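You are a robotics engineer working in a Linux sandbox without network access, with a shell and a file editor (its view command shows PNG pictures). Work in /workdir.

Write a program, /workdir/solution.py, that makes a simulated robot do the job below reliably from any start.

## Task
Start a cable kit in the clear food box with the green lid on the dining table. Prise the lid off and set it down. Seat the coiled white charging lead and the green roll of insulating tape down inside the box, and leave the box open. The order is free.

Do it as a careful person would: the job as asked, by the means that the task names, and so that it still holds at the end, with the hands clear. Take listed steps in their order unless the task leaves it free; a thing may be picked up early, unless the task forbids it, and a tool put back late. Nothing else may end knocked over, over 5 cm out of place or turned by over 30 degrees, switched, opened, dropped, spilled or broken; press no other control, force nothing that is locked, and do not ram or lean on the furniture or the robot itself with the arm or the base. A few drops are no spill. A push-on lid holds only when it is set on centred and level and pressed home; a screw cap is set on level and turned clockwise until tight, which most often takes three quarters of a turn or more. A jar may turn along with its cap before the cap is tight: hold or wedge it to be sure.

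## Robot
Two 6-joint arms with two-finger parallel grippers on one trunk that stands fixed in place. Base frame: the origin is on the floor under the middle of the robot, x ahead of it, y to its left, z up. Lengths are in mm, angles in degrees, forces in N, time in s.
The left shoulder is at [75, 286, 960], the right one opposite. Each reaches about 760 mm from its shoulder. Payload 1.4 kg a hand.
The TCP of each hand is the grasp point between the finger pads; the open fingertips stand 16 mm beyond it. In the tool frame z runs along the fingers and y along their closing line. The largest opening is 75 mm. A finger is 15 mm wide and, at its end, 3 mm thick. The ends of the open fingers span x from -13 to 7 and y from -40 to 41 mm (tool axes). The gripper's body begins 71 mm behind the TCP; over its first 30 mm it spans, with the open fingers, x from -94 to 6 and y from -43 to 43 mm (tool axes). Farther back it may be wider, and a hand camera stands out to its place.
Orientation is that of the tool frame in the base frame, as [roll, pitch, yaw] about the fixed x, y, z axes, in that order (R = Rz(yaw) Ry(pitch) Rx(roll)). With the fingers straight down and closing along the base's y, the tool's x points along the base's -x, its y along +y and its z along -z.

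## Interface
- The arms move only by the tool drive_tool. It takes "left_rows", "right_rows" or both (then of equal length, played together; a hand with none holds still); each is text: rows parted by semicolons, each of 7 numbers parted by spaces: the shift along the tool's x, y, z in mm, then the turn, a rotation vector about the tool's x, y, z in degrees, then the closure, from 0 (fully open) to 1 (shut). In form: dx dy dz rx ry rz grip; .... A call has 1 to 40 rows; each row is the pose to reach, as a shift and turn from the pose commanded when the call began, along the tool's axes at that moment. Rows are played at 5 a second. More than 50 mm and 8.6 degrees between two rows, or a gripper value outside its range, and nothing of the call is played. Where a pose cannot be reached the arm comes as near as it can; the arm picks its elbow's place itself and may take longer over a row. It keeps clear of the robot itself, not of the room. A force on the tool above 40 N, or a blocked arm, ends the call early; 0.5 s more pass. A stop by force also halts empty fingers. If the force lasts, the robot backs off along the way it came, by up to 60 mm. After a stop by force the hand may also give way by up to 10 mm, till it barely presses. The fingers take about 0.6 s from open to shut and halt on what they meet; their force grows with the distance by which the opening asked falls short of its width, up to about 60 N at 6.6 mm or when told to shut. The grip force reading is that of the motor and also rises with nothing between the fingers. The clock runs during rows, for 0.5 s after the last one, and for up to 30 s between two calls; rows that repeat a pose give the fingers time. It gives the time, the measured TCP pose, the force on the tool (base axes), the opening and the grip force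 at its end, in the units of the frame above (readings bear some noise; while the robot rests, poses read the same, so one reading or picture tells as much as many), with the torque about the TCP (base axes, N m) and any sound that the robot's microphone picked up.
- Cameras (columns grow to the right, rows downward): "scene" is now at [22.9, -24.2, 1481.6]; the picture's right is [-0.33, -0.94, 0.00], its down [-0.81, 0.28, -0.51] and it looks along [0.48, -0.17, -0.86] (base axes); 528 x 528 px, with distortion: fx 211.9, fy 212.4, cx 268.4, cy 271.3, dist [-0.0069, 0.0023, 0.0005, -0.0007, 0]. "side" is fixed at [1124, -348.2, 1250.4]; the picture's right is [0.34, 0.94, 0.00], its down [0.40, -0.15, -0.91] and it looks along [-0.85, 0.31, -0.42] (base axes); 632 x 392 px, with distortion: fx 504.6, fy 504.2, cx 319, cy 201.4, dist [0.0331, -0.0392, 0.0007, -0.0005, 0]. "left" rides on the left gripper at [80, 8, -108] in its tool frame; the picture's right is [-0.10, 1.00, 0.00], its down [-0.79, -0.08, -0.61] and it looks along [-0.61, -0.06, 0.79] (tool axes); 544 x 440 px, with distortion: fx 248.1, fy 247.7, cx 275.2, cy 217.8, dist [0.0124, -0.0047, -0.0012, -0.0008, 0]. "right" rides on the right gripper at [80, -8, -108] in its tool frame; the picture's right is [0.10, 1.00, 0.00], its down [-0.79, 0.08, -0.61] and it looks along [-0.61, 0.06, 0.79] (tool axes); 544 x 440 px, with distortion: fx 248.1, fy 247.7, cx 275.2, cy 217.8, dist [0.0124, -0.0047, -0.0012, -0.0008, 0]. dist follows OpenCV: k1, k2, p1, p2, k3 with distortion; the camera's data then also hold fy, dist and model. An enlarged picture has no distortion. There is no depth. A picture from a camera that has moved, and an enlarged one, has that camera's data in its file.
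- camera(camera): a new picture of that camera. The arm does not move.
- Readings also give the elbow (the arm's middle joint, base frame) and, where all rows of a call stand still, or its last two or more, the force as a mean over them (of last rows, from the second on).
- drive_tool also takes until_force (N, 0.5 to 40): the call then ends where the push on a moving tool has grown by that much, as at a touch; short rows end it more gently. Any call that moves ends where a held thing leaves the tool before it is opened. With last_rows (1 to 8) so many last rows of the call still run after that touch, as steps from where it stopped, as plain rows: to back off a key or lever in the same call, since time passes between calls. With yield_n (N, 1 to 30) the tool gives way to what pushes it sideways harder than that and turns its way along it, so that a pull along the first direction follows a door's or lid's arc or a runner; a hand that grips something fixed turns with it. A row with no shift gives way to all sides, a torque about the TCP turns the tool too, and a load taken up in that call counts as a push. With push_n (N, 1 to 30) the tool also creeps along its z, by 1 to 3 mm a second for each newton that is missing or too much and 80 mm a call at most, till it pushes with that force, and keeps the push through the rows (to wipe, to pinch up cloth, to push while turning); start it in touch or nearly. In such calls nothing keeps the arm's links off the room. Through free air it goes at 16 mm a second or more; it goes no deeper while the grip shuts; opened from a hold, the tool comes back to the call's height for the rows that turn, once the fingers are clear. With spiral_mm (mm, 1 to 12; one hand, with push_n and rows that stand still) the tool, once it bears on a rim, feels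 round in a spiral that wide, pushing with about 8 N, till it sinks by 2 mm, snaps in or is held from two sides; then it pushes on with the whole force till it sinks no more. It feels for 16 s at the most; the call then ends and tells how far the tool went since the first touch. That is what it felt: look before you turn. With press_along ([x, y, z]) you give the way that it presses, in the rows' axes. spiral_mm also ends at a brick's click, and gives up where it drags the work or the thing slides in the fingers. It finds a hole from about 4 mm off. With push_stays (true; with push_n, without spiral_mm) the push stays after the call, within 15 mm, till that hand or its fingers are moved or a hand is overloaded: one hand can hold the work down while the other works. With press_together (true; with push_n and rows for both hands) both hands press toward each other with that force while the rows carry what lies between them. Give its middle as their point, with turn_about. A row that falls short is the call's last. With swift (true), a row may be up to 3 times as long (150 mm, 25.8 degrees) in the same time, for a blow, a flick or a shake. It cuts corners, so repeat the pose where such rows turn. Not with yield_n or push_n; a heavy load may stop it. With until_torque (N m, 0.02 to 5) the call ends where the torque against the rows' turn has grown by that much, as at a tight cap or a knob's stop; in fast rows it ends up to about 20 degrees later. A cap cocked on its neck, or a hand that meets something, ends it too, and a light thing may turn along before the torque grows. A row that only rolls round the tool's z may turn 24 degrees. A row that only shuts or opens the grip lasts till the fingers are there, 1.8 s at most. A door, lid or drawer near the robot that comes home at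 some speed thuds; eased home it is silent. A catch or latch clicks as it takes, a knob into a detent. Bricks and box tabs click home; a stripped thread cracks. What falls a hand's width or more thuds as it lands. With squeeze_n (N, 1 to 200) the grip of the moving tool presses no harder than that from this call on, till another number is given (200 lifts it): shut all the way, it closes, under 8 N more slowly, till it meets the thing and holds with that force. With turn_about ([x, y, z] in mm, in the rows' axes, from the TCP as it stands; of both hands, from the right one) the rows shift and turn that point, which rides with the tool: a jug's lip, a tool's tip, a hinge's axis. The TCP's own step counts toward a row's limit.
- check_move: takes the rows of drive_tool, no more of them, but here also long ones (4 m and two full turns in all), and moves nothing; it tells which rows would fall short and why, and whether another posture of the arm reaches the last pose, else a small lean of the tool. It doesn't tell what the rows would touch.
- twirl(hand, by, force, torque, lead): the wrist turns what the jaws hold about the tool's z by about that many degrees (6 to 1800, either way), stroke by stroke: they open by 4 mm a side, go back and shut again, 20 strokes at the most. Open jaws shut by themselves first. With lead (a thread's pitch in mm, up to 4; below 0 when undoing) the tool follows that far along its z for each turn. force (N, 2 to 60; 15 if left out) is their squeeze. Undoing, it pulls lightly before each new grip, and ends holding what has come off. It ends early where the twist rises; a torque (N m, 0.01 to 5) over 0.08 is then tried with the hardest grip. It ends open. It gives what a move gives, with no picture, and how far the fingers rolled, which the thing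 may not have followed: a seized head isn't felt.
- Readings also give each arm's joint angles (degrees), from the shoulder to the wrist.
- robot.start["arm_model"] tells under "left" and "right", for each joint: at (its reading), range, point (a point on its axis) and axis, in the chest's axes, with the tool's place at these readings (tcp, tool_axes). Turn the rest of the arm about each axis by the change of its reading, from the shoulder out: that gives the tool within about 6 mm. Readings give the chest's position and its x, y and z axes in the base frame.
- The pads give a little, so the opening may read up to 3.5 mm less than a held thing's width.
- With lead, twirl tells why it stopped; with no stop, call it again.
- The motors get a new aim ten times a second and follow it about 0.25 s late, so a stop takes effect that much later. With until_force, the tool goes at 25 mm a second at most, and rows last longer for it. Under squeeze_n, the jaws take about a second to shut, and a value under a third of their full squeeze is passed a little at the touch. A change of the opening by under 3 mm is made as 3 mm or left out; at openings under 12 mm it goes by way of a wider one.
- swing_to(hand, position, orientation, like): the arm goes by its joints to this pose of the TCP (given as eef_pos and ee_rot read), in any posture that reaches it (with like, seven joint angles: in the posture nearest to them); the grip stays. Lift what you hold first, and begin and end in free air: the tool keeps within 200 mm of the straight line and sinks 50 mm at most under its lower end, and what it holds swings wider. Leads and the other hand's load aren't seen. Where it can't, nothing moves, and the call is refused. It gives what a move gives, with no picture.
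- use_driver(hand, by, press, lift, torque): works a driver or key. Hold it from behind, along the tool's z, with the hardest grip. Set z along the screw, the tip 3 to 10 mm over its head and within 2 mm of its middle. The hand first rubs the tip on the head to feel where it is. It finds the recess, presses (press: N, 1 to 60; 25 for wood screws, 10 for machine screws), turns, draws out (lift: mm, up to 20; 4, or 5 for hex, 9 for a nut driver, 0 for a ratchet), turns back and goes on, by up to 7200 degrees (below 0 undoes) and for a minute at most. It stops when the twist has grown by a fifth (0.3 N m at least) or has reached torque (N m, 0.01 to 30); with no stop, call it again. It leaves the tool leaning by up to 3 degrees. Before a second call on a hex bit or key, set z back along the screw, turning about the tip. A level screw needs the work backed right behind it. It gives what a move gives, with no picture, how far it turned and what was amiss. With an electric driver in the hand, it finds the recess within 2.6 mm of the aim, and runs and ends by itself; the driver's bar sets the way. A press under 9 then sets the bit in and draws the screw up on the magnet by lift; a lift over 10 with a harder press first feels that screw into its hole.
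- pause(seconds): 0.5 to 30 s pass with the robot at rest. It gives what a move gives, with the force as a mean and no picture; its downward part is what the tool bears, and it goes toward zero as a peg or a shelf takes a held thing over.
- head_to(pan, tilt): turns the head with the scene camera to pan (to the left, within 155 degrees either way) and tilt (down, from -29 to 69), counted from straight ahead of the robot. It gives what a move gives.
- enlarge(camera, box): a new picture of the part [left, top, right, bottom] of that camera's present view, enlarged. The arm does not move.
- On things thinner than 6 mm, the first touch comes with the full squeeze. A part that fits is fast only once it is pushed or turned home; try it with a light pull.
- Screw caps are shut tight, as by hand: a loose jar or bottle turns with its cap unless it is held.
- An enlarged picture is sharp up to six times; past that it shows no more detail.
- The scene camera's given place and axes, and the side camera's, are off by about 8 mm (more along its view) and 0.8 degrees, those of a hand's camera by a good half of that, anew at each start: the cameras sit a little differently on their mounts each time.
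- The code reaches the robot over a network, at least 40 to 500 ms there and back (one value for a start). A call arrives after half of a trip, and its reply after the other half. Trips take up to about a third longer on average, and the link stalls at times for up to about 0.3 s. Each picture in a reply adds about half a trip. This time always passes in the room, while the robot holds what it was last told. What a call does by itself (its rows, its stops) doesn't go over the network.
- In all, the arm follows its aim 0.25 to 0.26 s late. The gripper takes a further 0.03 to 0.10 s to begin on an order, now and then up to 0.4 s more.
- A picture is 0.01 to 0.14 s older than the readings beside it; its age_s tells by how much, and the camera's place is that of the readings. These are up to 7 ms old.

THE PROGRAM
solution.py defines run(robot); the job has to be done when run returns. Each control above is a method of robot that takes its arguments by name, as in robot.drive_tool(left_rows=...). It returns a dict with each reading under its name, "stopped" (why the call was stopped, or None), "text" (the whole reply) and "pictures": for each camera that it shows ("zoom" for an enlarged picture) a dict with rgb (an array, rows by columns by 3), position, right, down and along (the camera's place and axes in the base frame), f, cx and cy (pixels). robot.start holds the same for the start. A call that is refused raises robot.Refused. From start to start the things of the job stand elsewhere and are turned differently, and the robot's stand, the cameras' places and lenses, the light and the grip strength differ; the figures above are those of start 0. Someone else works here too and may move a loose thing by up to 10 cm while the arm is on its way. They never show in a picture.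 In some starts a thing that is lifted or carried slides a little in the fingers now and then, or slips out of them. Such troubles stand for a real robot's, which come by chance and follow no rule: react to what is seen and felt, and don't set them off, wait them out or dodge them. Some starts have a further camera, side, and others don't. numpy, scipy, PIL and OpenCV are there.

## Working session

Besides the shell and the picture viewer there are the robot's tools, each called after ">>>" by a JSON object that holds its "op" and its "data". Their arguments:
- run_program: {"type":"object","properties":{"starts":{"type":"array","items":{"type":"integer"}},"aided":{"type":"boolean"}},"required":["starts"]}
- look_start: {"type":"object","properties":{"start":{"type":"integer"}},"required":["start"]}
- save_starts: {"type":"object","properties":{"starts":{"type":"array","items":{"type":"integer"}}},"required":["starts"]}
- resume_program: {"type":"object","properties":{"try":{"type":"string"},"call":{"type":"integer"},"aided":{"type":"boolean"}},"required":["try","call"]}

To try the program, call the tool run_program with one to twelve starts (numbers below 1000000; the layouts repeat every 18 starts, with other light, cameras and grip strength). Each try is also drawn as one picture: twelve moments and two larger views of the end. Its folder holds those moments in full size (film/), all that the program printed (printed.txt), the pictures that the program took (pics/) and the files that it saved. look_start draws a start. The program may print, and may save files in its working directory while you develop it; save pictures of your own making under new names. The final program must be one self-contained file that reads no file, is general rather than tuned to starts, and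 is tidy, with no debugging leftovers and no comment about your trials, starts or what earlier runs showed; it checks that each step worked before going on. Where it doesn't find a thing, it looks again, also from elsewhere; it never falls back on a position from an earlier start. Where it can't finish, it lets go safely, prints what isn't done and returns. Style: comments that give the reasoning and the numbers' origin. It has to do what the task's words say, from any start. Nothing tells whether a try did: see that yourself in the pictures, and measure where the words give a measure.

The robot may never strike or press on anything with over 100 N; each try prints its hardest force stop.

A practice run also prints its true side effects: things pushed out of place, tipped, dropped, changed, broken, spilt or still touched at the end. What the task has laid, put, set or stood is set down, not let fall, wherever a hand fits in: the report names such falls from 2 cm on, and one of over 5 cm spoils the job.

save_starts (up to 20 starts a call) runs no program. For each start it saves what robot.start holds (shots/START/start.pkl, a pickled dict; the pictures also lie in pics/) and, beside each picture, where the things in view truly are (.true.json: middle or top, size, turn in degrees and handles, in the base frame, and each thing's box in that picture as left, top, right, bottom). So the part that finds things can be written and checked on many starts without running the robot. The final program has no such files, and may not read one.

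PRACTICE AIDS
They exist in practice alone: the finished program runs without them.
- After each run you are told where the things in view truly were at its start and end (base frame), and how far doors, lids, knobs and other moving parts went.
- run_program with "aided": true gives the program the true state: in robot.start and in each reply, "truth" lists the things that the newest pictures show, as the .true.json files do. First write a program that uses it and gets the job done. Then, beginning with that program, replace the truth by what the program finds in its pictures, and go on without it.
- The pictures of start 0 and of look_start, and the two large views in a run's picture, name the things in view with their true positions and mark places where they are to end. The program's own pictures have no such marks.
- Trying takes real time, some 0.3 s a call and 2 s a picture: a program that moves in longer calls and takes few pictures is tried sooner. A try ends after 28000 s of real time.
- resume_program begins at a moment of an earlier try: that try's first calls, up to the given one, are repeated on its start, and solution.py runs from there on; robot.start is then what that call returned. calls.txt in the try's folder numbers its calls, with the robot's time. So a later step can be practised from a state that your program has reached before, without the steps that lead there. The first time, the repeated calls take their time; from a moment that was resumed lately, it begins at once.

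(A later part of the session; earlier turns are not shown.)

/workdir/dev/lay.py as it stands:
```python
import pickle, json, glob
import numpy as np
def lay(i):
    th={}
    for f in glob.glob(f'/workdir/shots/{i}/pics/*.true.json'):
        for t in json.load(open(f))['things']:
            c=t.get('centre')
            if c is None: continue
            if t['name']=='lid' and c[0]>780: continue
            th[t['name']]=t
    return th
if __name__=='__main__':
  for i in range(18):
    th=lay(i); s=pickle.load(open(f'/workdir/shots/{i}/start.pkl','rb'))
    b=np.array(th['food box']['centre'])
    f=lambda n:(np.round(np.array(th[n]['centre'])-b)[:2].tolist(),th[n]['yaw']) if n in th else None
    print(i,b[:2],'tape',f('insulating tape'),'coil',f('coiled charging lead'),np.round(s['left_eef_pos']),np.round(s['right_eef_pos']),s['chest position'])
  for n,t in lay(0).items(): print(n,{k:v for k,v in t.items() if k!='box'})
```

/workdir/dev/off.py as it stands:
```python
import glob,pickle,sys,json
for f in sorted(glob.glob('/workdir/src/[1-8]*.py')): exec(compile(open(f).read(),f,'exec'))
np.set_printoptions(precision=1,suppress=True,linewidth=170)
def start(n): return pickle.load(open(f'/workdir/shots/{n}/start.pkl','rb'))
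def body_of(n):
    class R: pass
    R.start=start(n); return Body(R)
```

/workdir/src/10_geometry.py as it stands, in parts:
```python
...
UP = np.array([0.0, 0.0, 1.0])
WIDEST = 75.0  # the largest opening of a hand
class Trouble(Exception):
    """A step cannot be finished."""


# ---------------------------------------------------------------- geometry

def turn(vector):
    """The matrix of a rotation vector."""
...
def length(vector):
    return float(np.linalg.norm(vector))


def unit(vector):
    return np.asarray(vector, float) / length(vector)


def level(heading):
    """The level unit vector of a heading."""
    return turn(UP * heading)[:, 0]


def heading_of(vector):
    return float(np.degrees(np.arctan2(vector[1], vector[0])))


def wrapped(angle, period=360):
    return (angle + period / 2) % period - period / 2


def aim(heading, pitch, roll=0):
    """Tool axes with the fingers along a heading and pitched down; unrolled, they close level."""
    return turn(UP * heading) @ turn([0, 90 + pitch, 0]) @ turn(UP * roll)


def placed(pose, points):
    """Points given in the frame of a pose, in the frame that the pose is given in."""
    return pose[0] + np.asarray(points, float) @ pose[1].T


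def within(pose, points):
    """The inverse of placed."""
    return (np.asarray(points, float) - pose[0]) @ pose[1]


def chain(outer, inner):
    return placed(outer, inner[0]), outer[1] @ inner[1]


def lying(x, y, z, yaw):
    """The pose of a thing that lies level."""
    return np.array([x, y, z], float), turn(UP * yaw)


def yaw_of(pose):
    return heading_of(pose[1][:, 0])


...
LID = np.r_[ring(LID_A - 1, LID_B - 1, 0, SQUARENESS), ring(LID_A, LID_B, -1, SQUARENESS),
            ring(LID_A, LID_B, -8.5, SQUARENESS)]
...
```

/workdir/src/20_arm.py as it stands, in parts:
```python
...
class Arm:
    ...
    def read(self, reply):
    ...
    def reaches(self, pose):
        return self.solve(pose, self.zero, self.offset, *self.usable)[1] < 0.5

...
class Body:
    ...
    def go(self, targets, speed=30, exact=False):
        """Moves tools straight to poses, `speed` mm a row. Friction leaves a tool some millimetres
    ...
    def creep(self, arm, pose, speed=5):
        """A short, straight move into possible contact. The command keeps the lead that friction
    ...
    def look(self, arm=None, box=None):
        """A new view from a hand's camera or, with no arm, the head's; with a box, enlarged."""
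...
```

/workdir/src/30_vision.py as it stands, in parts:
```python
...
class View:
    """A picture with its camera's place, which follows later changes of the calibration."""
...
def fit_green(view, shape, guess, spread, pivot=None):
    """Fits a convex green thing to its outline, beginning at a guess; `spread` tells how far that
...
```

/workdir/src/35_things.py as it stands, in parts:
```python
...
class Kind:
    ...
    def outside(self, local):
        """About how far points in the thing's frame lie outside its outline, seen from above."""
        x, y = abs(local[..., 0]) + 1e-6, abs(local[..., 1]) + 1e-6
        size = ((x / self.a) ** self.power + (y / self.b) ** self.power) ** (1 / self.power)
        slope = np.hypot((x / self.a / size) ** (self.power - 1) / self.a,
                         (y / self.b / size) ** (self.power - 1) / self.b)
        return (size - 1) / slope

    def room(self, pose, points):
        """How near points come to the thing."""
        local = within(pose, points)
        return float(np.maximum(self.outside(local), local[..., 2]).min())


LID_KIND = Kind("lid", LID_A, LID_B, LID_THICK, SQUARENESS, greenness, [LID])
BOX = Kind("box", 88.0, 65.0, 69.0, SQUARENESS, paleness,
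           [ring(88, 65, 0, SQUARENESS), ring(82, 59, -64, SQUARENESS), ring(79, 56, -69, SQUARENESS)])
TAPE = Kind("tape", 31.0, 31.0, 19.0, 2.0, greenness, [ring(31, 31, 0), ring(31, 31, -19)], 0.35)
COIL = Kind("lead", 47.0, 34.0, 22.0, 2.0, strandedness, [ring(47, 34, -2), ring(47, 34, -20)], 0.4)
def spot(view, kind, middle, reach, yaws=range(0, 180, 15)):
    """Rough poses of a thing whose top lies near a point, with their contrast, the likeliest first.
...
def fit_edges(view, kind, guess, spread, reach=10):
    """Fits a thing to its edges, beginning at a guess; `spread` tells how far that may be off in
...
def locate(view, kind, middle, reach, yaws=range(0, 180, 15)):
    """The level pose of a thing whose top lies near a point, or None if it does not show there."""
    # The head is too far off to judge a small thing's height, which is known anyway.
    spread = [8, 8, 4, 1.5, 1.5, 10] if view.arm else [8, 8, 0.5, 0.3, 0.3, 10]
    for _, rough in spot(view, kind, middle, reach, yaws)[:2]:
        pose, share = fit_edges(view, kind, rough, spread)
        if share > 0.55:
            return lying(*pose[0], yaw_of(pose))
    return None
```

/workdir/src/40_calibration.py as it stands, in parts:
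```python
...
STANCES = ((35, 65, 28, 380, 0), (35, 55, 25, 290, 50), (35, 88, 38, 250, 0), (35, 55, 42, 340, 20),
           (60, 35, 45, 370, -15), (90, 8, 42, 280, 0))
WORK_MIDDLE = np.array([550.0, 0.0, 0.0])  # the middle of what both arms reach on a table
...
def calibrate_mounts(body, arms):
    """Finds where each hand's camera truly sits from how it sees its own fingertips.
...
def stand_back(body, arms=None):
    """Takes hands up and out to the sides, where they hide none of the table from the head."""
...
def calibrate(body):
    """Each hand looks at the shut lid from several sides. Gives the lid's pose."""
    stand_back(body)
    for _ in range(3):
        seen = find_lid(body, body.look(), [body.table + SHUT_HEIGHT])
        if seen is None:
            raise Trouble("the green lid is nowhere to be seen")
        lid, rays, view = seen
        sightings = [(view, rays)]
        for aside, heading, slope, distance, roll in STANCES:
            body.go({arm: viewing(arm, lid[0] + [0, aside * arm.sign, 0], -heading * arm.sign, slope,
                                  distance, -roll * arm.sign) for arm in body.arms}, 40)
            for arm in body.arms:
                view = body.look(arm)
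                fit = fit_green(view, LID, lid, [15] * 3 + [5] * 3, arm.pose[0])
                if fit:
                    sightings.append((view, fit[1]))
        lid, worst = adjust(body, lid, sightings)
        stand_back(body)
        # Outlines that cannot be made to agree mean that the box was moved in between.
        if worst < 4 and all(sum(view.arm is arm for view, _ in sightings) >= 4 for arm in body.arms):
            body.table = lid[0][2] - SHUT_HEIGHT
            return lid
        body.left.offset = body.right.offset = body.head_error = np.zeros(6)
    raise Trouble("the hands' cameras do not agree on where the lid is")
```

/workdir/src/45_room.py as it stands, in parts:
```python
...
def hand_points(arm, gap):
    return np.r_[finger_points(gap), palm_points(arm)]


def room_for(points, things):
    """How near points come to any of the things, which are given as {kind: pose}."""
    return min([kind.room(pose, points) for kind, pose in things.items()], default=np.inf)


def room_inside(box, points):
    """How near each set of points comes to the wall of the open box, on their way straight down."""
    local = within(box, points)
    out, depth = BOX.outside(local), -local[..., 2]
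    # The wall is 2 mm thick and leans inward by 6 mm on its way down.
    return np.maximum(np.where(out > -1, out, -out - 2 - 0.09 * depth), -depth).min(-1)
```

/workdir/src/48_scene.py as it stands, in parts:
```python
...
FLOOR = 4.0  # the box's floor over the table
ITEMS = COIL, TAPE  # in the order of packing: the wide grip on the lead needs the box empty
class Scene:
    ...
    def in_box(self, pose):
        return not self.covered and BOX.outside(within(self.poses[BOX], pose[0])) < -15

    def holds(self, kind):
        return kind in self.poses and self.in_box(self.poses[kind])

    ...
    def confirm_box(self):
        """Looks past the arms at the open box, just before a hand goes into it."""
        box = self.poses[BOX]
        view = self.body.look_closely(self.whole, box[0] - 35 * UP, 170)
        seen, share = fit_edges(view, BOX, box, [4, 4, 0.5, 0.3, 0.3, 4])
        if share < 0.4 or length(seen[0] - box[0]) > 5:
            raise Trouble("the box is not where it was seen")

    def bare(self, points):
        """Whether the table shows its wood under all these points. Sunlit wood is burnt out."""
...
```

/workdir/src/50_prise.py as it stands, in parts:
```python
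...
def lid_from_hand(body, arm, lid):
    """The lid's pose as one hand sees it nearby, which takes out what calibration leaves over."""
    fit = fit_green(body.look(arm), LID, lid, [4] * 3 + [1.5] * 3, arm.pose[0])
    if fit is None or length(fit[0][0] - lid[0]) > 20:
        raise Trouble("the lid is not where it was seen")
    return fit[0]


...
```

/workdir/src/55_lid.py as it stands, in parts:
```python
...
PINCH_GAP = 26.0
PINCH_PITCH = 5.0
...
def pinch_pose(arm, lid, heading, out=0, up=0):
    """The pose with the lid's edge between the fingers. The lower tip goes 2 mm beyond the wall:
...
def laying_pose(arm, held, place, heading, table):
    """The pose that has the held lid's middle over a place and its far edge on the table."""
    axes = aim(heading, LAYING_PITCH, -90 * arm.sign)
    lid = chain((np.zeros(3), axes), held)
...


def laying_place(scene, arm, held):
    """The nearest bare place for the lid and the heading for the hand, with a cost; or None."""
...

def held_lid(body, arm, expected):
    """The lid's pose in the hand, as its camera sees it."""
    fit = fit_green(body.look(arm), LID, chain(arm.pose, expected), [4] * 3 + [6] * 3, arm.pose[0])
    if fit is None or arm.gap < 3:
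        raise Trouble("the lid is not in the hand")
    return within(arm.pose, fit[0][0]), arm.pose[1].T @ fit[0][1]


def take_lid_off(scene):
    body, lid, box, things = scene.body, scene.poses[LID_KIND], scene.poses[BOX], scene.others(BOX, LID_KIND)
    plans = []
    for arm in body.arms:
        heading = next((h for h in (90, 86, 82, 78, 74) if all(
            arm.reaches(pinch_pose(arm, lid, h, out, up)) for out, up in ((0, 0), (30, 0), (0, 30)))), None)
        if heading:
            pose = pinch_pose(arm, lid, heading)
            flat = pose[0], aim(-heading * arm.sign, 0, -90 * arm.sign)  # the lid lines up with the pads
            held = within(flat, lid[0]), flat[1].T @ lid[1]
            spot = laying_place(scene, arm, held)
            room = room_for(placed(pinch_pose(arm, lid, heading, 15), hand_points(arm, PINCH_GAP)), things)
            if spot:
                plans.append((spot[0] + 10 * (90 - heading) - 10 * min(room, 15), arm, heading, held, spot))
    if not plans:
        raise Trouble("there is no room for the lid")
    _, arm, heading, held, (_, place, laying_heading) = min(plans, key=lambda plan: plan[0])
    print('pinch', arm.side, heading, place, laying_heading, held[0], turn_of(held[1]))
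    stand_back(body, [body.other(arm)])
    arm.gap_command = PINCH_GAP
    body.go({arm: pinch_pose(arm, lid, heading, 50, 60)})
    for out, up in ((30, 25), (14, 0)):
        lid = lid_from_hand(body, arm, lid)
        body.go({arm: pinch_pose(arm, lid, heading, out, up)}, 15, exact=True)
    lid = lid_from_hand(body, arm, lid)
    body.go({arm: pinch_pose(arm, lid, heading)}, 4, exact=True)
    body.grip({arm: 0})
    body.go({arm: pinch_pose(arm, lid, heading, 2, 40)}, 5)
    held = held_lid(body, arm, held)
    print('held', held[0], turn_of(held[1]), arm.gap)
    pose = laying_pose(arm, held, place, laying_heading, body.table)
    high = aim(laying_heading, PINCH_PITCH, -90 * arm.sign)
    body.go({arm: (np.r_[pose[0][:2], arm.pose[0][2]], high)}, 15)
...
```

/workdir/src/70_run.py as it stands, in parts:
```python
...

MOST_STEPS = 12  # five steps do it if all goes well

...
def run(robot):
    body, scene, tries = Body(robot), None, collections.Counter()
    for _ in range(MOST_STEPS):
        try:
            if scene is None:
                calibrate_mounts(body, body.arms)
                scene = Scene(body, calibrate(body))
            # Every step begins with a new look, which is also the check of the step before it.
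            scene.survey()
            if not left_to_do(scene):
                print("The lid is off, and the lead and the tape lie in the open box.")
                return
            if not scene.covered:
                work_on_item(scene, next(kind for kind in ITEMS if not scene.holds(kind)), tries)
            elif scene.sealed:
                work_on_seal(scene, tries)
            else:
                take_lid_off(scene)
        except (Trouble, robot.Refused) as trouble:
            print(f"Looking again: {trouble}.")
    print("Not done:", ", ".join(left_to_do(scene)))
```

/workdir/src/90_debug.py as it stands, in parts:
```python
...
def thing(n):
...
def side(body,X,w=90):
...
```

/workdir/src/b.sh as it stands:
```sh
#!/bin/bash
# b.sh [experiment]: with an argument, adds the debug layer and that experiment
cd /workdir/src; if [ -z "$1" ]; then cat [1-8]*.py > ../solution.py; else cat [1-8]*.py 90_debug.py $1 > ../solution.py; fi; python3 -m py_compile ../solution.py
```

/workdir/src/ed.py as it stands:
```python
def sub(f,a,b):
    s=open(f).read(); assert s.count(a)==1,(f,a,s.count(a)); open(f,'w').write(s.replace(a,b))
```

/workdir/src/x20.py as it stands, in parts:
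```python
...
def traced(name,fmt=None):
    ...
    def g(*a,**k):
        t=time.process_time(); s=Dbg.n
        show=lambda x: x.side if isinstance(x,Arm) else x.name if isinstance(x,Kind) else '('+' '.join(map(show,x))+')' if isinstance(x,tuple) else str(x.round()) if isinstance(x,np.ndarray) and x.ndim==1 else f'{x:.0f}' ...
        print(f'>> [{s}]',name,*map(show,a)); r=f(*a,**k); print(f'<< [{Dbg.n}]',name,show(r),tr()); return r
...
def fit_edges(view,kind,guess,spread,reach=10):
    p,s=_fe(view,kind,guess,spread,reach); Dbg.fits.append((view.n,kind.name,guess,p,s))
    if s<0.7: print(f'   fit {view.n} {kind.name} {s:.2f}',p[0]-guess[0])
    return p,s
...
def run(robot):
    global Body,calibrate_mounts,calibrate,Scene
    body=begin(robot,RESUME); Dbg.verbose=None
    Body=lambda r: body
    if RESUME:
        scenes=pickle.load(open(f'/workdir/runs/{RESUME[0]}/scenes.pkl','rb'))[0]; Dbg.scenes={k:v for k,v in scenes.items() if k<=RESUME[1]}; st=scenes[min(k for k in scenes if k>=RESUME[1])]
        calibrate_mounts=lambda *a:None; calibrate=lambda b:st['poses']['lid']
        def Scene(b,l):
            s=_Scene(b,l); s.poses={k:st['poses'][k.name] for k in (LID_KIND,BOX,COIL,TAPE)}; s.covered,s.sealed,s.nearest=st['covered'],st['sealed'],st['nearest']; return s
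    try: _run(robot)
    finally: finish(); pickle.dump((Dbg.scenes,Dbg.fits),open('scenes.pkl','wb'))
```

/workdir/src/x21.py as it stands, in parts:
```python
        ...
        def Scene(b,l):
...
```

```bash
cd /workdir/src; python3 - <<'E'
from ed import sub
sub('40_calibration.py','(90, 8, 42, 280, 0)','(100, 8, 42, 280, 0)')
sub('35_things.py','''    for _, rough in spot(view, kind, middle, reach, yaws)[:2]:
        pose, share = fit_edges(view, kind, rough, spread)
        if share > 0.55:
''','''    for contrast, rough in spot(view, kind, middle, reach, yaws)[:2]:
        pose, share = fit_edges(view, kind, rough, spread)
        if contrast > 0.06 and share > 0.45:  # a thing in the milky box still gives 0.09 and 0.6
''')
E
cat > 60_items.py <<'E'
# ---------------------------------------------------------------- moving the items

# The lead is gripped from outside across its narrow side. The tape is gripped by its wall, with one
# finger in the hole: that keeps the hand slim enough for the corner that the lead leaves free.
OPENING = {COIL: WIDEST, TAPE: 34.0}
HELD_WIDTH = {COIL: 66.0, TAPE: 15.0}
ASIDE = {COIL: 0.0, TAPE: 22.0}  # from the middle between the fingers to the item's middle
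HEADINGS = range(-105, 106, 15)
PITCHES = 68, 60, 52, 44, 36  # the steeper, the more room in the box; the flatter, the more reach
CARRYING = BOX.height + 22  # how far an item is lifted
CLEAR = 7.0  # what calibration and friction leave over is about 4 mm

# A way to set an item into the box. It passes the rim at `entry`, well clear of the walls, and lower
# down moves over to `place`, snug at a wall: if it meets the wall, the light box just gives way.
Seat = collections.namedtuple("Seat", "worth arm entry place heading pitch aside")


def grip_pose(kind, place, heading, pitch, aside, up=0):
    """The pose at an item with its top at a place, which has the fingertips 5 mm over the ground."""
    axes = aim(heading, pitch)
    return place + up * UP - axes @ [-4.5, aside, 25 - kind.height], axes


def awkwardness(arm, place, heading):
    """How far a heading lies from the arm's own, in degrees."""
    return abs(heading - heading_of(place - arm.points[0]))


def hand_fits(scene, arm, kind, pose, gap):
    """Whether a hand reaches a pose at an item and can come straight down to it."""
    points, box = placed(pose, hand_points(arm, gap)), scene.poses[BOX]
    if scene.in_box(pose):
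        room = min(room_inside(box, points), room_for(points, scene.others(kind, BOX)))
    else:
        room = room_for(points, scene.others(kind))
    return room > CLEAR and arm.reaches(pose) and arm.reaches((pose[0] + 30 * UP, pose[1]))


def picking_heading(scene, arm, kind, pose, pitch, aside, toward):
    """The heading at which an item can be gripped and then turned to another heading, or None."""
    if kind is COIL:
        headings = [wrapped(yaw_of(pose) + half) + slant for slant in (0, 12, -12) for half in (0, 180)]
    else:
        headings = sorted(HEADINGS, key=lambda h: awkwardness(arm, pose[0], h) + abs(h - toward))
    return next((h for h in headings if abs(h) < 115 and abs(h - toward) < 160 and hand_fits(
        scene, arm, kind, grip_pose(kind, pose[0], h, pitch, aside), OPENING[kind])), None)


def seats(scene, kind, under=None):
    """The seats for an item on the box's floor, or else on the item `under`, the best first. A seat
    is worth as much as it leaves room, between the items and for passing the rim."""
    box = scene.poses[BOX]
    inside = {other: scene.poses[other] for other in ITEMS if other is not kind and scene.holds(other)}
    beside = scene.others(kind, BOX, *inside)
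    top = kind.height + FLOOR - BOX.height + (under.height if under else 0)
    grid = placed(box, [(x, y, top) for x in range(-50, 51, 2) for y in range(-28, 29, 2)])
    corners = sorted(placed(box, list(itertools.product((-48, 48), (-24, 24), [top]))), key=lambda p: p[0])

    def gaps(points):
        """How near each set of points comes to the other item. The tape, if still to come, goes
        into a near corner, where the arms can reach most steeply."""
        if under:
            return np.full(len(points), np.inf)
        if inside:
            return np.min([other.room(pose, points) for other, pose in inside.items()], 0)
        return np.max([np.linalg.norm(points - corner, axis=2).min(1) - TAPE.a for corner in corners[:2]], 0)

    ways = []
    for heading in HEADINGS:
        own = grid[:, None] + placed(lying(0, 0, 0, heading), kind.shape[::3])
        fits = room_inside(box, own) > 0
        places, own = grid[fits], own[fits]
        if not fits.any():
            continue
        at_rim = room_inside(box, own * [1, 1, 0] + (box[0][2] - 20) * UP)
        for pitch, aside in itertools.product(PITCHES, {ASIDE[kind], -ASIDE[kind]}):
            hand = placed(grip_pose(kind, 0, heading, pitch, aside), hand_points(scene.body.left, HELD_WIDTH[kind] + 8))
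            hand = places[:, None] + hand[hand[:, 2] + top < 12]
            walls = room_inside(box, hand)
            room = np.minimum(gaps(own), gaps(hand) if inside else np.inf)
            if under:
                room = 12 - np.linalg.norm((places - inside[under][0])[:, :2], axis=1)
            room[walls < 0] = -np.inf
            place = places[room.argmax()]
            passing = np.minimum(np.minimum(at_rim, walls + 4), 11)
            entry = np.argmax(passing - np.linalg.norm(places - place, axis=1) / 10)
            if room.max() > 2 and room_for(hand[room.argmax()], beside) > CLEAR:
                for arm in scene.body.arms:
                    worth = min(room.max(), 16) + passing[entry] + pitch / 8 - awkwardness(arm, place, heading) / 60
                    ways.append(Seat(worth, arm, places[entry], place, heading, pitch, aside))
    return sorted((seat for seat in ways if seat.arm.reaches(grip_pose(kind, *seat[3:]))), key=lambda seat: -seat.worth)


def packing_way(scene, kind, pose, ways):
    """The best of the good seats that the item can be picked up for, with the heading and pitch of
    that. Pitches 8 degrees apart still do: the item's high edge then settles by a centimetre."""
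    tried = set()
    choices = [(seat.worth - 3 * flatter, seat, seat.pitch - 8 * flatter) for seat in ways for flatter in (0, 1)]
    for worth, seat, pitch in sorted(choices, key=lambda choice: -choice[0]):
        key = seat.arm, pitch, seat.aside, seat.heading > 0
        if worth > ways[0].worth - 8 and key not in tried:
            tried.add(key)
            heading = picking_heading(scene, seat.arm, kind, pose, pitch, seat.aside, seat.heading)
            if heading is not None:
                return seat, heading, pitch
    return None


def close_in(scene, arm, kind, heading, pitch, aside):
    """Brings a hand to just over an item, by its own camera. Gives the item's pose."""
    body, pose = scene.body, scene.poses[kind]
    body.go({arm: grip_pose(kind, pose[0], heading, pitch, aside, CARRYING + 25)}, 40)
    for up in (70, kind.height + 12, kind.height + 6):
        body.creep(arm, grip_pose(kind, pose[0], heading, pitch, aside, up), 12)
        seen = locate(body.look(arm), kind, pose[0], 20, [yaw_of(pose)])
        if seen is None or length(seen[0] - pose[0]) > 18:
            raise Trouble(f"the {kind.name} is not where it was seen")
        pose = seen
    return pose


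def has_hold(arm, kind):
    return abs(arm.gap - HELD_WIDTH[kind]) < 7


def held_item(body, arm, kind, expected):
    """An item's pose in the hand, in which it may have slid. Where its outline does not stand out
    from what is behind it, the pose last seen is kept."""
    if not has_hold(arm, kind):
        raise Trouble(f"the {kind.name} is not in the hand")
    pose, share = fit_edges(body.look(arm), kind, chain(arm.pose, expected), [3, 3, 3, 4, 4, 6])
    return (within(arm.pose, pose[0]), arm.pose[1].T @ pose[1]) if share > 0.65 else expected


def setting_pose(kind, held, axes, place, up):
    """The pose with these axes that has a held item that far over where its top is at a place."""
    points = placed(chain((np.zeros(3), axes), held), kind.shape)
    return place + up * UP - np.r_[points[:, :2].mean(0), points[:, 2].min() + kind.height], axes


def let_go(body, arm, kind):
    """Opens just enough and draws the hand straight up."""
    body.grip({arm: min(HELD_WIDTH[kind] + 9, WIDEST)})
    body.creep(arm, (arm.pose[0] + 30 * UP, arm.pose[1]), 8)
    body.shift(arm, (body.table + CARRYING + 35 - arm.pose[0][2]) * UP, speed=15)


def lower_into_box(scene, kind, seat, held):
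    body, arm, axes = scene.body, seat.arm, aim(seat.heading, seat.pitch)
    ground = seat.place[2] - kind.height - body.table
    body.go({arm: setting_pose(kind, held, axes, seat.entry, CARRYING - ground)}, 20)
    held = held_item(body, arm, kind, held)
    scene.confirm_box()
    for place, height in ((seat.entry, BOX.height + 8), (seat.entry, 45), (seat.place, 36)):
        if body.creep(arm, setting_pose(kind, held, axes, place, height - ground), 8) > 14:
            raise Trouble(f"the {kind.name} does not pass the box's rim")
        if not has_hold(arm, kind):
            raise Trouble(f"the {kind.name} is not in the hand")
    # An item that comes to rest on the other one stays 2 cm short. It is then tried a little farther.
    for farther in (0, 7):
        place = seat.place + farther * unit(seat.place - seat.entry + 1e-3 * UP) * [1, 1, 0]
        if farther:
            body.creep(arm, setting_pose(kind, held, axes, place, 36 - ground))
        if body.creep(arm, setting_pose(kind, held, axes, place, -2), 4) < 14:
            return
    raise Trouble(f"the {kind.name} does not go down into its seat")


def pack(scene, kind, seat, heading, pitch):
    """Picks an item up at that heading and pitch, and sets it into the box."""
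    body, arm = scene.body, seat.arm
    arm.gap_command = OPENING[kind]
    pose = close_in(scene, arm, kind, heading, pitch, seat.aside)
    over, grip = (grip_pose(kind, pose[0], heading, pitch, seat.aside, up) for up in (kind.height + 2, 0))
    body.creep(arm, over)
    if body.creep(arm, grip) > 7:
        raise Trouble(f"a finger came down on the {kind.name}")
    held = within(arm.pose, pose[0]), arm.pose[1].T @ pose[1]
    body.grip({arm: 0}, 40)
    try:
        if has_hold(arm, kind):
            body.go({arm: (grip[0] + 25 * UP, grip[1])}, 8)
        held = held_item(body, arm, kind, held)
        body.go({arm: (grip[0] + CARRYING * UP, grip[1])}, 15)
        lower_into_box(scene, kind, seat, held)
        scene.poses[kind] = lying(*seat.place, seat.heading)
    except Trouble:
        if has_hold(arm, kind):  # back to where it lay, which is known to be free
            body.shift(arm, (grip[0][2] + CARRYING - arm.pose[0][2]) * UP, speed=12)
            body.go({arm: (grip[0] + CARRYING * UP, grip[1])}, 20)
            for up in (20, -2):
                body.creep(arm, setting_pose(kind, held, grip[1], pose[0], up), 8)
        raise
    finally:
        let_go(body, arm, kind)


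def sliding_way(scene, kind, goal):
    """The arm, heading and pitch with which shut fingers can draw an item to a place, or None."""
    start = scene.poses[kind][0]
    ways = itertools.product(scene.body.arms, HEADINGS, PITCHES)
    for arm, heading, pitch in sorted(ways, key=lambda way: awkwardness(way[0], start, way[1]) + abs(
            way[2] - 64) + length(start - way[0].points[0]) / 4):
        if all(hand_fits(scene, arm, kind, grip_pose(kind, place, heading, pitch, 0), 0)
               for place in np.linspace(start, goal, 4)):
            return arm, heading, pitch
    return None


def slide(scene, kind, goal, arm, heading, pitch):
    """Sets shut fingers into the middle of an item, where they catch or bear on it, and draws it."""
    body = scene.body
    arm.gap_command = 0
    start = close_in(scene, arm, kind, heading, pitch, 0)[0]
    body.creep(arm, grip_pose(kind, start, heading, pitch, 0, kind.height - 13))
    body.creep(arm, (arm.pose[0] + (goal - start) * [1, 1, 0], arm.pose[1]), 8)
    body.go({arm: (arm.pose[0] + 25 * UP, arm.pose[1])}, 8)
    body.shift(arm, 80 * UP, speed=20)
    scene.poses[kind] = goal, scene.poses[kind][1]


def move_aside(scene, kind, suits):
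    """Slides an item over the table to the nearest pose that suits."""
    start, axes = scene.poses[kind]
    others, outline = scene.others(kind), kind.shape[::4] @ axes.T
    least = min(room_for(start + outline, others) - 1, 12)
    for shift in sorted(itertools.product(range(-240, 241, 20), repeat=2), key=length)[1:]:
        # It is drawn 15 mm farther than it has to, as it lags behind the fingers.
        enough, goal = (start + np.r_[shift, 0] * (1 + more / length(shift)) for more in (0, 15))
        if (room_for(goal + outline, others) > 20
                and all(room_for(place + outline, others) > least for place in np.linspace(start, goal, 12))
                and scene.bare(goal + outline * 1.3) and suits((enough, axes)) and suits((goal, axes))):
            way = sliding_way(scene, kind, goal)
            if way:
                return slide(scene, kind, goal, *way)
    raise Trouble(f"there is no room to move the {kind.name}")


def work_on_item(scene, kind, tries):
    """The next step toward having an item in the box."""
    other, = set(ITEMS) - {kind}
    ways = seats(scene, kind)
    if scene.holds(other) and (not ways or tries[kind] >= 2):
        # The first item lies in the way. It is seated anew, and failing that the second goes on top.
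        again = not tries["reseat"] and packing_way(scene, other, scene.poses[other], seats(scene, other))
        if again:
            tries["reseat"], tries[kind] = 1, 0
            return pack(scene, other, *again)
        ways = seats(scene, kind, other)
    if not ways:
        raise Trouble(f"no hand reaches into the box with the {kind.name}")
    plan = packing_way(scene, kind, scene.poses[kind], ways)
    if not plan:
        return move_aside(scene, kind, lambda pose: packing_way(scene, kind, pose, ways))
    try:
        pack(scene, kind, *plan)
    except NoSeat:
        tries[kind] += 1
        raise


E
python3 - <<'E'
from ed import sub
sub('60_items.py','raise Trouble(f"the {kind.name} does not go down into its seat")','raise NoSeat(f"the {kind.name} does not go down into its seat")')
sub('10_geometry.py','''    """A step cannot be finished."""
''','''    """A step cannot be finished."""


class NoSeat(Trouble):
    """An item finds too little room in the box."""
''')
sub('35_things.py','''        """How near points come to the thing."""
        local = within(pose, points)
        return float(np.maximum(self.outside(local), local[..., 2]).min())''','''        """How near a set of points, or each of several, comes to the thing."""
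        local = within(pose, points)
        return np.maximum(self.outside(local), local[..., 2]).min(-1)''')
E
cd ../dev; cat > r14.py <<'E'
exec(open('/workdir/dev/off.py').read())
import time
from lay import lay
for n in map(int,sys.argv[1:]):
    b=body_of(n); L=lay(n); c=L['food box']['centre']
    s=Scene(b,lying(c[0],c[1],833,0)); s.covered=False; s.whole=View(b,start(n)['pictures']['scene'],None); s.bare=lambda p:p[:,0].min()>s.nearest
    s.poses={BOX:lying(c[0],c[1],829,3),COIL:lying(*L['coiled charging lead']['centre'][:2],782,L['coiled charging lead']['yaw']+84),TAPE:lying(*L['insulating tape']['centre'][:2],779,0)}
    def slide(scene,kind,goal,arm,h,p): print('   slide',kind.name,(goal-scene.poses[kind][0])[:2],arm.side,h,p); scene.poses[kind]=goal,scene.poses[kind][1]
    def pack(scene,kind,way,h,p):
        B=scene.poses[BOX]; g=COIL.room(scene.poses[COIL],way.place+TAPE.shape) if kind is TAPE else 0
        print('   pack',kind.name,'%.1f'%way[0],way[1].side,within(B,way.entry)[:2],within(B,way.place)[:2],way[4:],'pick',round(h),p,'gap %.0f'%g); scene.poses[kind]=lying(*way.place,way.heading)
    tries=collections.Counter(); print(n,c)
    for i in range(6):
        k=next((k for k in ITEMS if not s.holds(k)),None)
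        if not k: break
        t=time.time()
        try: work_on_item(s,k,tries)
        except Trouble as e: print('  ',e); break
        if time.time()-t>8: print('   %.0fs'%(time.time()-t))
E
(python3 r14.py 0 1 2 3 4 5 6 7 8 > /tmp/a.txt &  python3 r14.py 9 10 11 12 13 14 15 16 17 > /tmp/b.txt; wait); cat /tmp/a.txt /tmp/b.txt
```

```text
0 [530.0, -50.0, 795.0]
   pack lead 34.8 right [22. -0.] [30. -8.] (60, 68, 0.0) pick -60 68 gap 0
   pack tape 34.9 left [-42.  18.] [-48.  24.] (0, 68, 22.0) pick -15 68 gap 19
   15s
1 [530.0, 0.0, 795.0]
   pack lead 33.8 right [26.  4.] [36.  0.] (75, 60, 0.0) pick -44 60 gap 0
   pack tape 35.4 left [-42.  -6.] [-48.   4.] (-30, 68, -22.0) pick -30 68 gap 18
   14s
2 [480.0, -50.0, 795.0]
   pack lead 34.9 right [22.  0.] [30. -8.] (60, 68, 0.0) pick 39 68 gap 0
   pack tape 34.8 left [-42.  18.] [-48.  24.] (0, 68, 22.0) pick 0 68 gap 19
   15s
3 [530.0, -50.0, 795.0]
   pack lead 34.8 right [22. -0.] [30. -8.] (60, 68, 0.0) pick -2 68 gap 0
   pack tape 34.9 left [-42.  18.] [-48.  24.] (0, 68, 22.0) pick -60 68 gap 19
   15s
4 [530.0, 50.0, 795.0]
   pack lead 29.1 right [22.  8.] [34. -2.] (75, 52, 0.0) pick 44 52 gap 0
   pack tape 35.5 left [-42.  -6.] [-48.   4.] (-30, 68, -22.0) pick -30 68 gap 17
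   14s
5 [530.0, 50.0, 795.0]
   pack lead 29.1 right [22.  8.] [34. -2.] (75, 52, 0.0) pick 105 52 gap 0
   pack tape 35.5 left [-42.  -6.] [-48.   4.] (-30, 68, -22.0) pick -30 68 gap 17
   14s
6 [530.0, 50.0, 795.0]
   pack lead 29.1 right [22.  8.] [34. -2.] (75, 52, 0.0) pick 84 52 gap 0
   pack tape 35.5 left [-42.  -6.] [-48.   4.] (-30, 68, -22.0) pick -30 68 gap 17
   15s
7 [480.0, 50.0, 795.0]
   pack lead 35.0 right [22.  0.] [30. -8.] (60, 68, 0.0) pick -9 68 gap 0
   pack tape 35.0 left [-42.  18.] [-48.  24.] (0, 68, 22.0) pick 0 68 gap 19
   16s
8 [480.0, -50.0, 795.0]
   pack lead 34.9 right [22.  0.] [30. -8.] (60, 68, 0.0) pick -49 68 gap 0
   pack tape 34.8 left [-42.  18.] [-48.  24.] (0, 68, 22.0) pick -15 68 gap 19
   14s
9 [480.0, 50.0, 795.0]
   pack lead 35.0 right [22.  0.] [30. -8.] (60, 68, 0.0) pick -12 68 gap 0
   pack tape 35.0 left [-42.  18.] [-48.  24.] (0, 68, 22.0) pick 0 68 gap 19
   15s
10 [530.0, 0.0, 795.0]
   pack lead 33.8 right [26.  4.] [36.  0.] (75, 60, 0.0) pick -46 60 gap 0
   pack tape 35.4 left [-42.  -6.] [-48.   4.] (-30, 68, -22.0) pick -30 68 gap 18
   14s
11 [480.0, 0.0, 795.0]
   pack lead 35.0 right [22.  0.] [30. -8.] (60, 68, 0.0) pick -4 68 gap 0
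   pack tape 34.9 left [-42.  18.] [-48.  24.] (0, 68, 22.0) pick 0 68 gap 19
   15s
12 [530.0, -50.0, 795.0]
   pack lead 34.8 right [22. -0.] [30. -8.] (60, 68, 0.0) pick 32 68 gap 0
   pack tape 33.6 left [-36.  18.] [-46.  24.] (15, 60, 22.0) pick -15 60 gap 17
   15s
13 [530.0, -50.0, 795.0]
   pack lead 33.7 right [26.  4.] [36.  0.] (75, 60, 0.0) pick 70 60 gap 0
   pack tape 35.4 left [-42.  -2.] [-48.   6.] (-45, 68, -22.0) pick -45 68 gap 19
   17s
14 [480.0, 50.0, 795.0]
   pack lead 35.0 right [22.  0.] [30. -8.] (60, 68, 0.0) pick -44 68 gap 0
   pack tape 35.0 left [-42.  18.] [-48.  24.] (0, 68, 22.0) pick -15 68 gap 19
   14s
15 [580.0, -50.0, 795.0]
   pack lead 30.5 right [34. 10.] [38.  4.] (45, 60, 0.0) pick -14 60 gap 0
   pack tape 33.5 left [-34.  18.] [-44.  24.] (0, 60, 22.0) pick -15 60 gap 16
   15s
16 [580.0, -50.0, 795.0]
   pack lead 30.5 right [34. 10.] [38.  4.] (45, 60, 0.0) pick 66 60 gap 0
   pack tape 32.3 left [-26.  18.] [-44.  24.] (15, 52, 22.0) pick -15 52 gap 16
   16s
17 [530.0, 0.0, 795.0]
   pack lead 32.5 right [14.  2.] [30. 10.] (90, 52, 0.0) pick 33 44 gap 0
   pack tape 35.1 left [-42. -18.] [-48. -24.] (-15, 68, -22.0) pick -15 68 gap 18
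   14s
```

```bash
cd /workdir/src; python3 - <<'E'
s=open('60_items.py').read()
a=s.index('def seats('); b=s.index('def packing_way')
s=s[:a]+'''def seats(scene, kind, under=None):
    """The seats for an item on the box's floor, or else on the item `under`, the best first. A seat
    is worth as much as it leaves room, between the items and for passing the rim."""
    box = scene.poses[BOX]
    other, = set(ITEMS) - {kind}
    beside = scene.others(kind, BOX, *[other] * scene.holds(other))
    top = kind.height + FLOOR - BOX.height + (under.height if under else 0)
    grid = placed(box, [(x, y, top) for x in range(-50, 51, 2) for y in range(-28, 29, 2)])
    corners = sorted(placed(box, list(itertools.product((-48, 48), (-24, 24), [top]))), key=lambda p: p[0])

    def gaps(places, own):
        if under:
            return 12 - np.linalg.norm((places - scene.poses[under][0])[:, :2], axis=1)
        if scene.holds(other):
            return other.room(scene.poses[other], places[:, None] + own)
        # The item still to come goes into a near corner, where the arms reach down most steeply.
        return np.max([np.linalg.norm(places[:, None] + own - corner, axis=2).min(1) - other.b
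                       for corner in corners[:2]], 0)

    ways = []
    for heading in HEADINGS:
        own = placed(lying(0, 0, 0, heading), kind.shape[::3])
        places = grid[(room_inside(box, grid[:, None] + own) > 0) & (gaps(grid, own) > 2)]
        for pitch, aside in itertools.product(PITCHES if len(places) else (), {ASIDE[kind], -ASIDE[kind]}):
            hand = placed(grip_pose(kind, 0, heading, pitch, aside), hand_points(scene.body.left, HELD_WIDTH[kind] + 8))
            hand = hand[hand[:, 2] + top < 5]
            room = gaps(places, own)
            if scene.holds(other) and not under:
                room = np.minimum(room, gaps(places, hand[hand[:, 2] < 12]))
            room[room_inside(box, places[:, None] + hand) < 0] = 0
            place = places[room.argmax()]
            if room.max() <= 2 or room_for(place + hand, beside) < CLEAR:
                continue
            inward = -np.sign(within(box, place)) * list(itertools.product(range(0, 21, 4), (0, 4, 8, 12), [0]))
            entries = place + inward @ box[1].T
            passing = np.minimum(room_inside(box, entries[:, None] + own * [1, 1, 0] - (top + 15) * UP),
                                 room_inside(box, entries[:, None] + hand) + 4).clip(max=11)
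            best = np.argmax(passing - np.linalg.norm(inward, axis=1) / 10)
            worth = min(room.max(), 16) + passing[best] + pitch / 8
            ways += [Seat(worth - awkwardness(arm, place, heading) / 60, arm, entries[best], place, heading, pitch, aside)
                     for arm in scene.body.arms if arm.reaches(grip_pose(kind, place, heading, pitch, aside))]
    return sorted(ways, key=lambda seat: -seat.worth)


'''+s[b:]
s=s.replace('unit(seat.place - seat.entry + 1e-3 * UP) * [1, 1, 0]','level(heading_of(seat.place - scene.poses[BOX][0]))')
open('60_items.py','w').write(s)
E
cd ../dev; sed -i 's/>8: print/>4: print/' r14.py; (python3 r14.py 0 1 4 12 > /tmp/a.txt &  python3 r14.py 13 15 16 17 > /tmp/b.txt; wait); cat /tmp/a.txt /tmp/b.txt
```

```text
0 [530.0, -50.0, 795.0]
13 [530.0, -50.0, 795.0]Traceback (most recent call last):
Traceback (most recent call last):
  File "/workdir/dev/r14.py", line 17, in <module>
    try: work_on_item(s,k,tries)
         ~~~~~~~~~~~~^^^^^^^^^^^
  File "/workdir/src/60_items.py", line 241, in work_on_item
    ways = seats(scene, kind)
  File "/workdir/src/60_items.py", line 54, in seats
    beside = scene.others(kind, BOX, *[other] * scene.holds(other))
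                                      ~~~~~~~~^~~~~~~~~~~~~~~~~~~~
TypeError: can't multiply sequence by non-int of type 'numpy.bool'
  File "/workdir/dev/r14.py", line 17, in <module>
    try: work_on_item(s,k,tries)
         ~~~~~~~~~~~~^^^^^^^^^^^
  File "/workdir/src/60_items.py", line 241, in work_on_item
    ways = seats(scene, kind)
  File "/workdir/src/60_items.py", line 54, in seats
    beside = scene.others(kind, BOX, *[other] * scene.holds(other))
                                      ~~~~~~~~^~~~~~~~~~~~~~~~~~~~
TypeError: can't multiply sequence by non-int of type 'numpy.bool'
```

```bash
cd /workdir/src; python3 - <<'E'
from ed import sub
sub('60_items.py','''scene.others(kind, BOX, *[other] * scene.holds(other))''','''{thing: pose for thing, pose in scene.others(kind, BOX).items() if not scene.holds(thing)}''')
sub('45_room.py','''    # The wall is 2 mm thick and leans inward by 6 mm on its way down.
    return np.maximum(np.where(out > -1, out, -out - 2 - 0.09 * depth), -depth).min(-1)''','''    # The wall is 2 mm thick and leans inward by 6 mm on its way down. A part of the hand may also
    # stay above the rim, or go down well outside.
    return np.max([-out - 2 - 0.09 * depth, -depth, out - 20], 0).min(-1)''')
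E
cd ../dev; (python3 r14.py 0 1 4 12 > /tmp/a.txt &  python3 r14.py 13 15 16 17 > /tmp/b.txt; wait); cat /tmp/a.txt /tmp/b.txt
```

```text
0 [530.0, -50.0, 795.0]
   pack lead 34.8 right [22. -0.] [30. -8.] (60, 68, 0.0) pick -60 68 gap 0
   pack tape 34.9 left [-40.  16.] [-48.  24.] (0, 68, 22.0) pick -15 68 gap 19
1 [530.0, 0.0, 795.0]
   pack lead 33.3 right [16.  0.] [36.  0.] (75, 60, 0.0) pick -44 60 gap 0
   pack tape 35.4 left [-40. -16.] [-48. -24.] (-30, 68, -22.0) pick -30 68 gap 18
4 [530.0, 50.0, 795.0]
   pack lead 29.6 right [20.  8.] [36.  8.] (75, 52, 0.0) pick 44 52 gap 0
   pack tape 35.5 left [-40. -18.] [-48. -18.] (-30, 68, -22.0) pick -30 68 gap 19
12 [530.0, -50.0, 795.0]
   pack lead 34.8 right [22. -0.] [30. -8.] (60, 68, 0.0) pick 32 68 gap 0
   pack tape 33.6 left [-34.  16.] [-46.  24.] (15, 60, 22.0) pick -15 60 gap 17
13 [530.0, -50.0, 795.0]
   pack lead 33.5 right [20.  2.] [32. 10.] (90, 60, 0.0) pick 70 60 gap 0
   pack tape 35.3 left [-40.  -8.] [-48.  -8.] (-30, 68, -22.0) pick -30 68 gap 16
15 [580.0, -50.0, 795.0]
   pack lead 28.1 right [20. -2.] [32.  6.] (0, 60, 0.0) pick -14 60 gap 0
   pack tape 26.1 left [-34. -16.] [-46. -24.] (-15, 60, -22.0) pick -15 60 gap 8
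16 [580.0, -50.0, 795.0]
   pack lead 28.1 right [20. -2.] [32.  6.] (0, 60, 0.0) pick 66 60 gap 0
   pack tape 26.1 left [-34. -16.] [-46. -24.] (-15, 60, -22.0) pick -15 52 gap 8
17 [530.0, 0.0, 795.0]
   pack lead 32.5 right [14.  2.] [30. 10.] (90, 52, 0.0) pick 33 44 gap 0
   pack tape 35.1 left [-40. -16.] [-48. -24.] (-15, 68, -22.0) pick -15 68 gap 18
```

```bash
cd /workdir/dev; cat > s5.py <<'E'
exec(open('/workdir/dev/r14.py').read().split("    tries=")[0]+'''
    for w in seats(s,COIL)[:14]:
        B=s.poses[BOX]; print('%.1f'%w.worth,w.arm.side,within(B,w.entry)[:2],within(B,w.place)[:2],w[4:], '%.0f'%max(COIL.room(lying(*w.place,w.heading),placed(B,[-48,y,-50])+TAPE.shape) for y in (-24,24)))
''')
E
python3 s5.py 15 4
```

```text
28.1 right [20. -2.] [32.  6.] (0, 60, 0.0) 10
27.8 right [22.  8.] [34. 12.] (15, 60, 0.0) 12
27.6 right [38.  4.] [38.  4.] (45, 60, 0.0) 19
24.5 right [34.  4.] [34.  4.] (30, 60, 0.0) 12
17.1 right [14. 10.] [22. 10.] (75, 44, 0.0) 7
16.4 right [20. 10.] [20. 10.] (90, 36, 0.0) 8
34.9 left [22.  2.] [30. 10.] (-60, 68, 0.0) 20
34.7 left [24.  2.] [32. 10.] (-75, 68, 0.0) 22
34.6 left [22. -4.] [30.  4.] (-45, 68, 0.0) 16
33.7 left [24. -2.] [ 36. -10.] (-75, 60, 0.0) 22
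33.2 left [20. -2.] [ 28. -10.] (-90, 60, 0.0) 17
32.0 left [28. -8.] [36.  0.] (-60, 60, 0.0) 22
31.9 left [14. -2.] [ 26. -10.] (-90, 52, 0.0) 15
31.1 left [18. -6.] [ 34. -10.] (-75, 52, 0.0) 20
30.9 left [32. -2.] [36.  2.] (-30, 68, 0.0) 18
30.6 left [26.  4.] [34. -4.] (15, 68, 0.0) 12
30.1 left [24. -0.] [32.  8.] (0, 68, 0.0) 11
29.6 right [20.  8.] [36.  8.] (75, 52, 0.0) 20
29.3 left [34. -4.] [38. -4.] (-45, 60, 0.0) 20
29.1 left [30. -2.] [34.  2.] (-15, 68, 0.0) 13
```

```bash
cd /workdir/src; python3 - <<'E'
from ed import sub
f='40_calibration.py'
sub(f,'''    stand_back(body)
    for _ in range(3):
        seen = find_lid''','''    unsure = calibrate_mounts(body, body.arms)
    stand_back(body)
    for pitch in (85, 35):  # other backgrounds for the fingertips; failing these, the given place does
        if unsure:
            body.go({arm: (arm.pose[0], aim(-30 * arm.sign, pitch)) for arm in unsure})
            unsure = calibrate_mounts(body, unsure)
            stand_back(body)
    for _ in range(3):
        seen = find_lid''')
sub('70_run.py','''                calibrate_mounts(body, body.arms)
''','')
sub('70_run.py','MOST_STEPS = 12','MOST_STEPS = 14')
f='55_lid.py'
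s=open(f).read()
a=s.index('def held_lid')
s=s[:a]+'''def held_lid(body, arm, expected):
    """The lid's pose in the hand, as its camera sees it; in doubt, the pose last seen."""
    if arm.gap < 3:
        raise Trouble("the lid is not in the hand")
    fit = fit_green(body.look(arm), LID, chain(arm.pose, expected), [4] * 3 + [6] * 3, arm.pose[0])
    return (within(arm.pose, fit[0][0]), arm.pose[1].T @ fit[0][1]) if fit else expected


def lay_lid(body, arm, held, place, heading):
    """Carries the lid level to a place and lays it down, its far edge first."""
    pose = laying_pose(arm, held, place, heading, body.table)
    body.go({arm: (np.r_[pose[0][:2], arm.pose[0][2]], aim(heading, PINCH_PITCH, -90 * arm.sign))}, 15)
    body.go({arm: (pose[0] + 20 * UP, pose[1])}, 12)
    held = held_lid(body, arm, held)
    pose = laying_pose(arm, held, place, heading, body.table - 1)
    body.creep(arm, pose, 4)
    # The near edge sinks with the lower finger, till that is just over the table.
    spare = placed(pose, hand_points(arm, 36))[:, 2].min() - body.table - 4
    for gap in (18, 27, 36):
        arm.gap_command = gap
        body.creep(arm, (pose[0] - UP * spare * (gap - 9) / 27, pose[1]), 3)
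    body.shift(arm, -25 * level(heading), speed=6)


def take_lid_off(scene):
    body, lid, things = scene.body, scene.poses[LID_KIND], scene.others(BOX, LID_KIND)
    plans = []
    for arm in body.arms:
        heading = next((h for h in (90, 86, 82, 78, 74) if all(
            arm.reaches(pinch_pose(arm, lid, h, out, up)) for out, up in ((0, 0), (30, 0), (0, 30)))), None)
        if heading:
            pose = pinch_pose(arm, lid, heading)
            flat = pose[0], aim(-heading * arm.sign, 0, -90 * arm.sign)  # the lid lines up with the pads
            held = within(flat, lid[0]), flat[1].T @ lid[1]
            laying = laying_place(scene, arm, held)
            room = room_for(placed(pinch_pose(arm, lid, heading, 15), hand_points(arm, PINCH_GAP)), things)
            if laying:
                plans.append((laying[0] + 10 * (90 - heading) - 10 * min(room, 15), arm, heading, held, laying[1:]))
    if not plans:
        raise Trouble("there is no room for the lid")
    _, arm, heading, held, laying = min(plans, key=lambda plan: plan[0])
    arm.gap_command = PINCH_GAP
    body.go({arm: pinch_pose(arm, lid, heading, 50, 60)})
    for out, up in ((30, 25), (14, 0)):
        lid = lid_from_hand(body, arm, lid)
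        body.go({arm: pinch_pose(arm, lid, heading, out, up)}, 15, exact=True)
    lid = lid_from_hand(body, arm, lid)
    body.go({arm: pinch_pose(arm, lid, heading)}, 4, exact=True)
    body.grip({arm: 0})
    try:
        if arm.gap >= 3:
            body.go({arm: pinch_pose(arm, lid, heading, 2, 40)}, 5)
        lay_lid(body, arm, held_lid(body, arm, held), *laying)
    except Trouble:
        if arm.gap < 3 or arm.gap_command:
            body.grip({arm: PINCH_GAP})
        else:  # still in the hand: back onto the box
            body.shift(arm, (lid[0][2] + 40 - arm.pose[0][2]) * UP, speed=8)
            for up in (40, 2):
                body.go({arm: pinch_pose(arm, lid, heading, 2, up)}, 8)
            body.grip({arm: PINCH_GAP})
        body.shift(arm, -30 * level(heading_of(arm.pose[1][:, 2])), speed=6)
        raise


'''
open(f,'w').write(s)
s=open('x20.py').read()
s=s.replace("calibrate_mounts=lambda *a:None; ","").replace("if s<0.7: print","if s<0.55: print").replace("(float,int,np.floating)","(float,int,np.floating,np.integer)")
open('x20.py','w').write(s)
E
./b.sh x20.py
```

```text
(no output)
```

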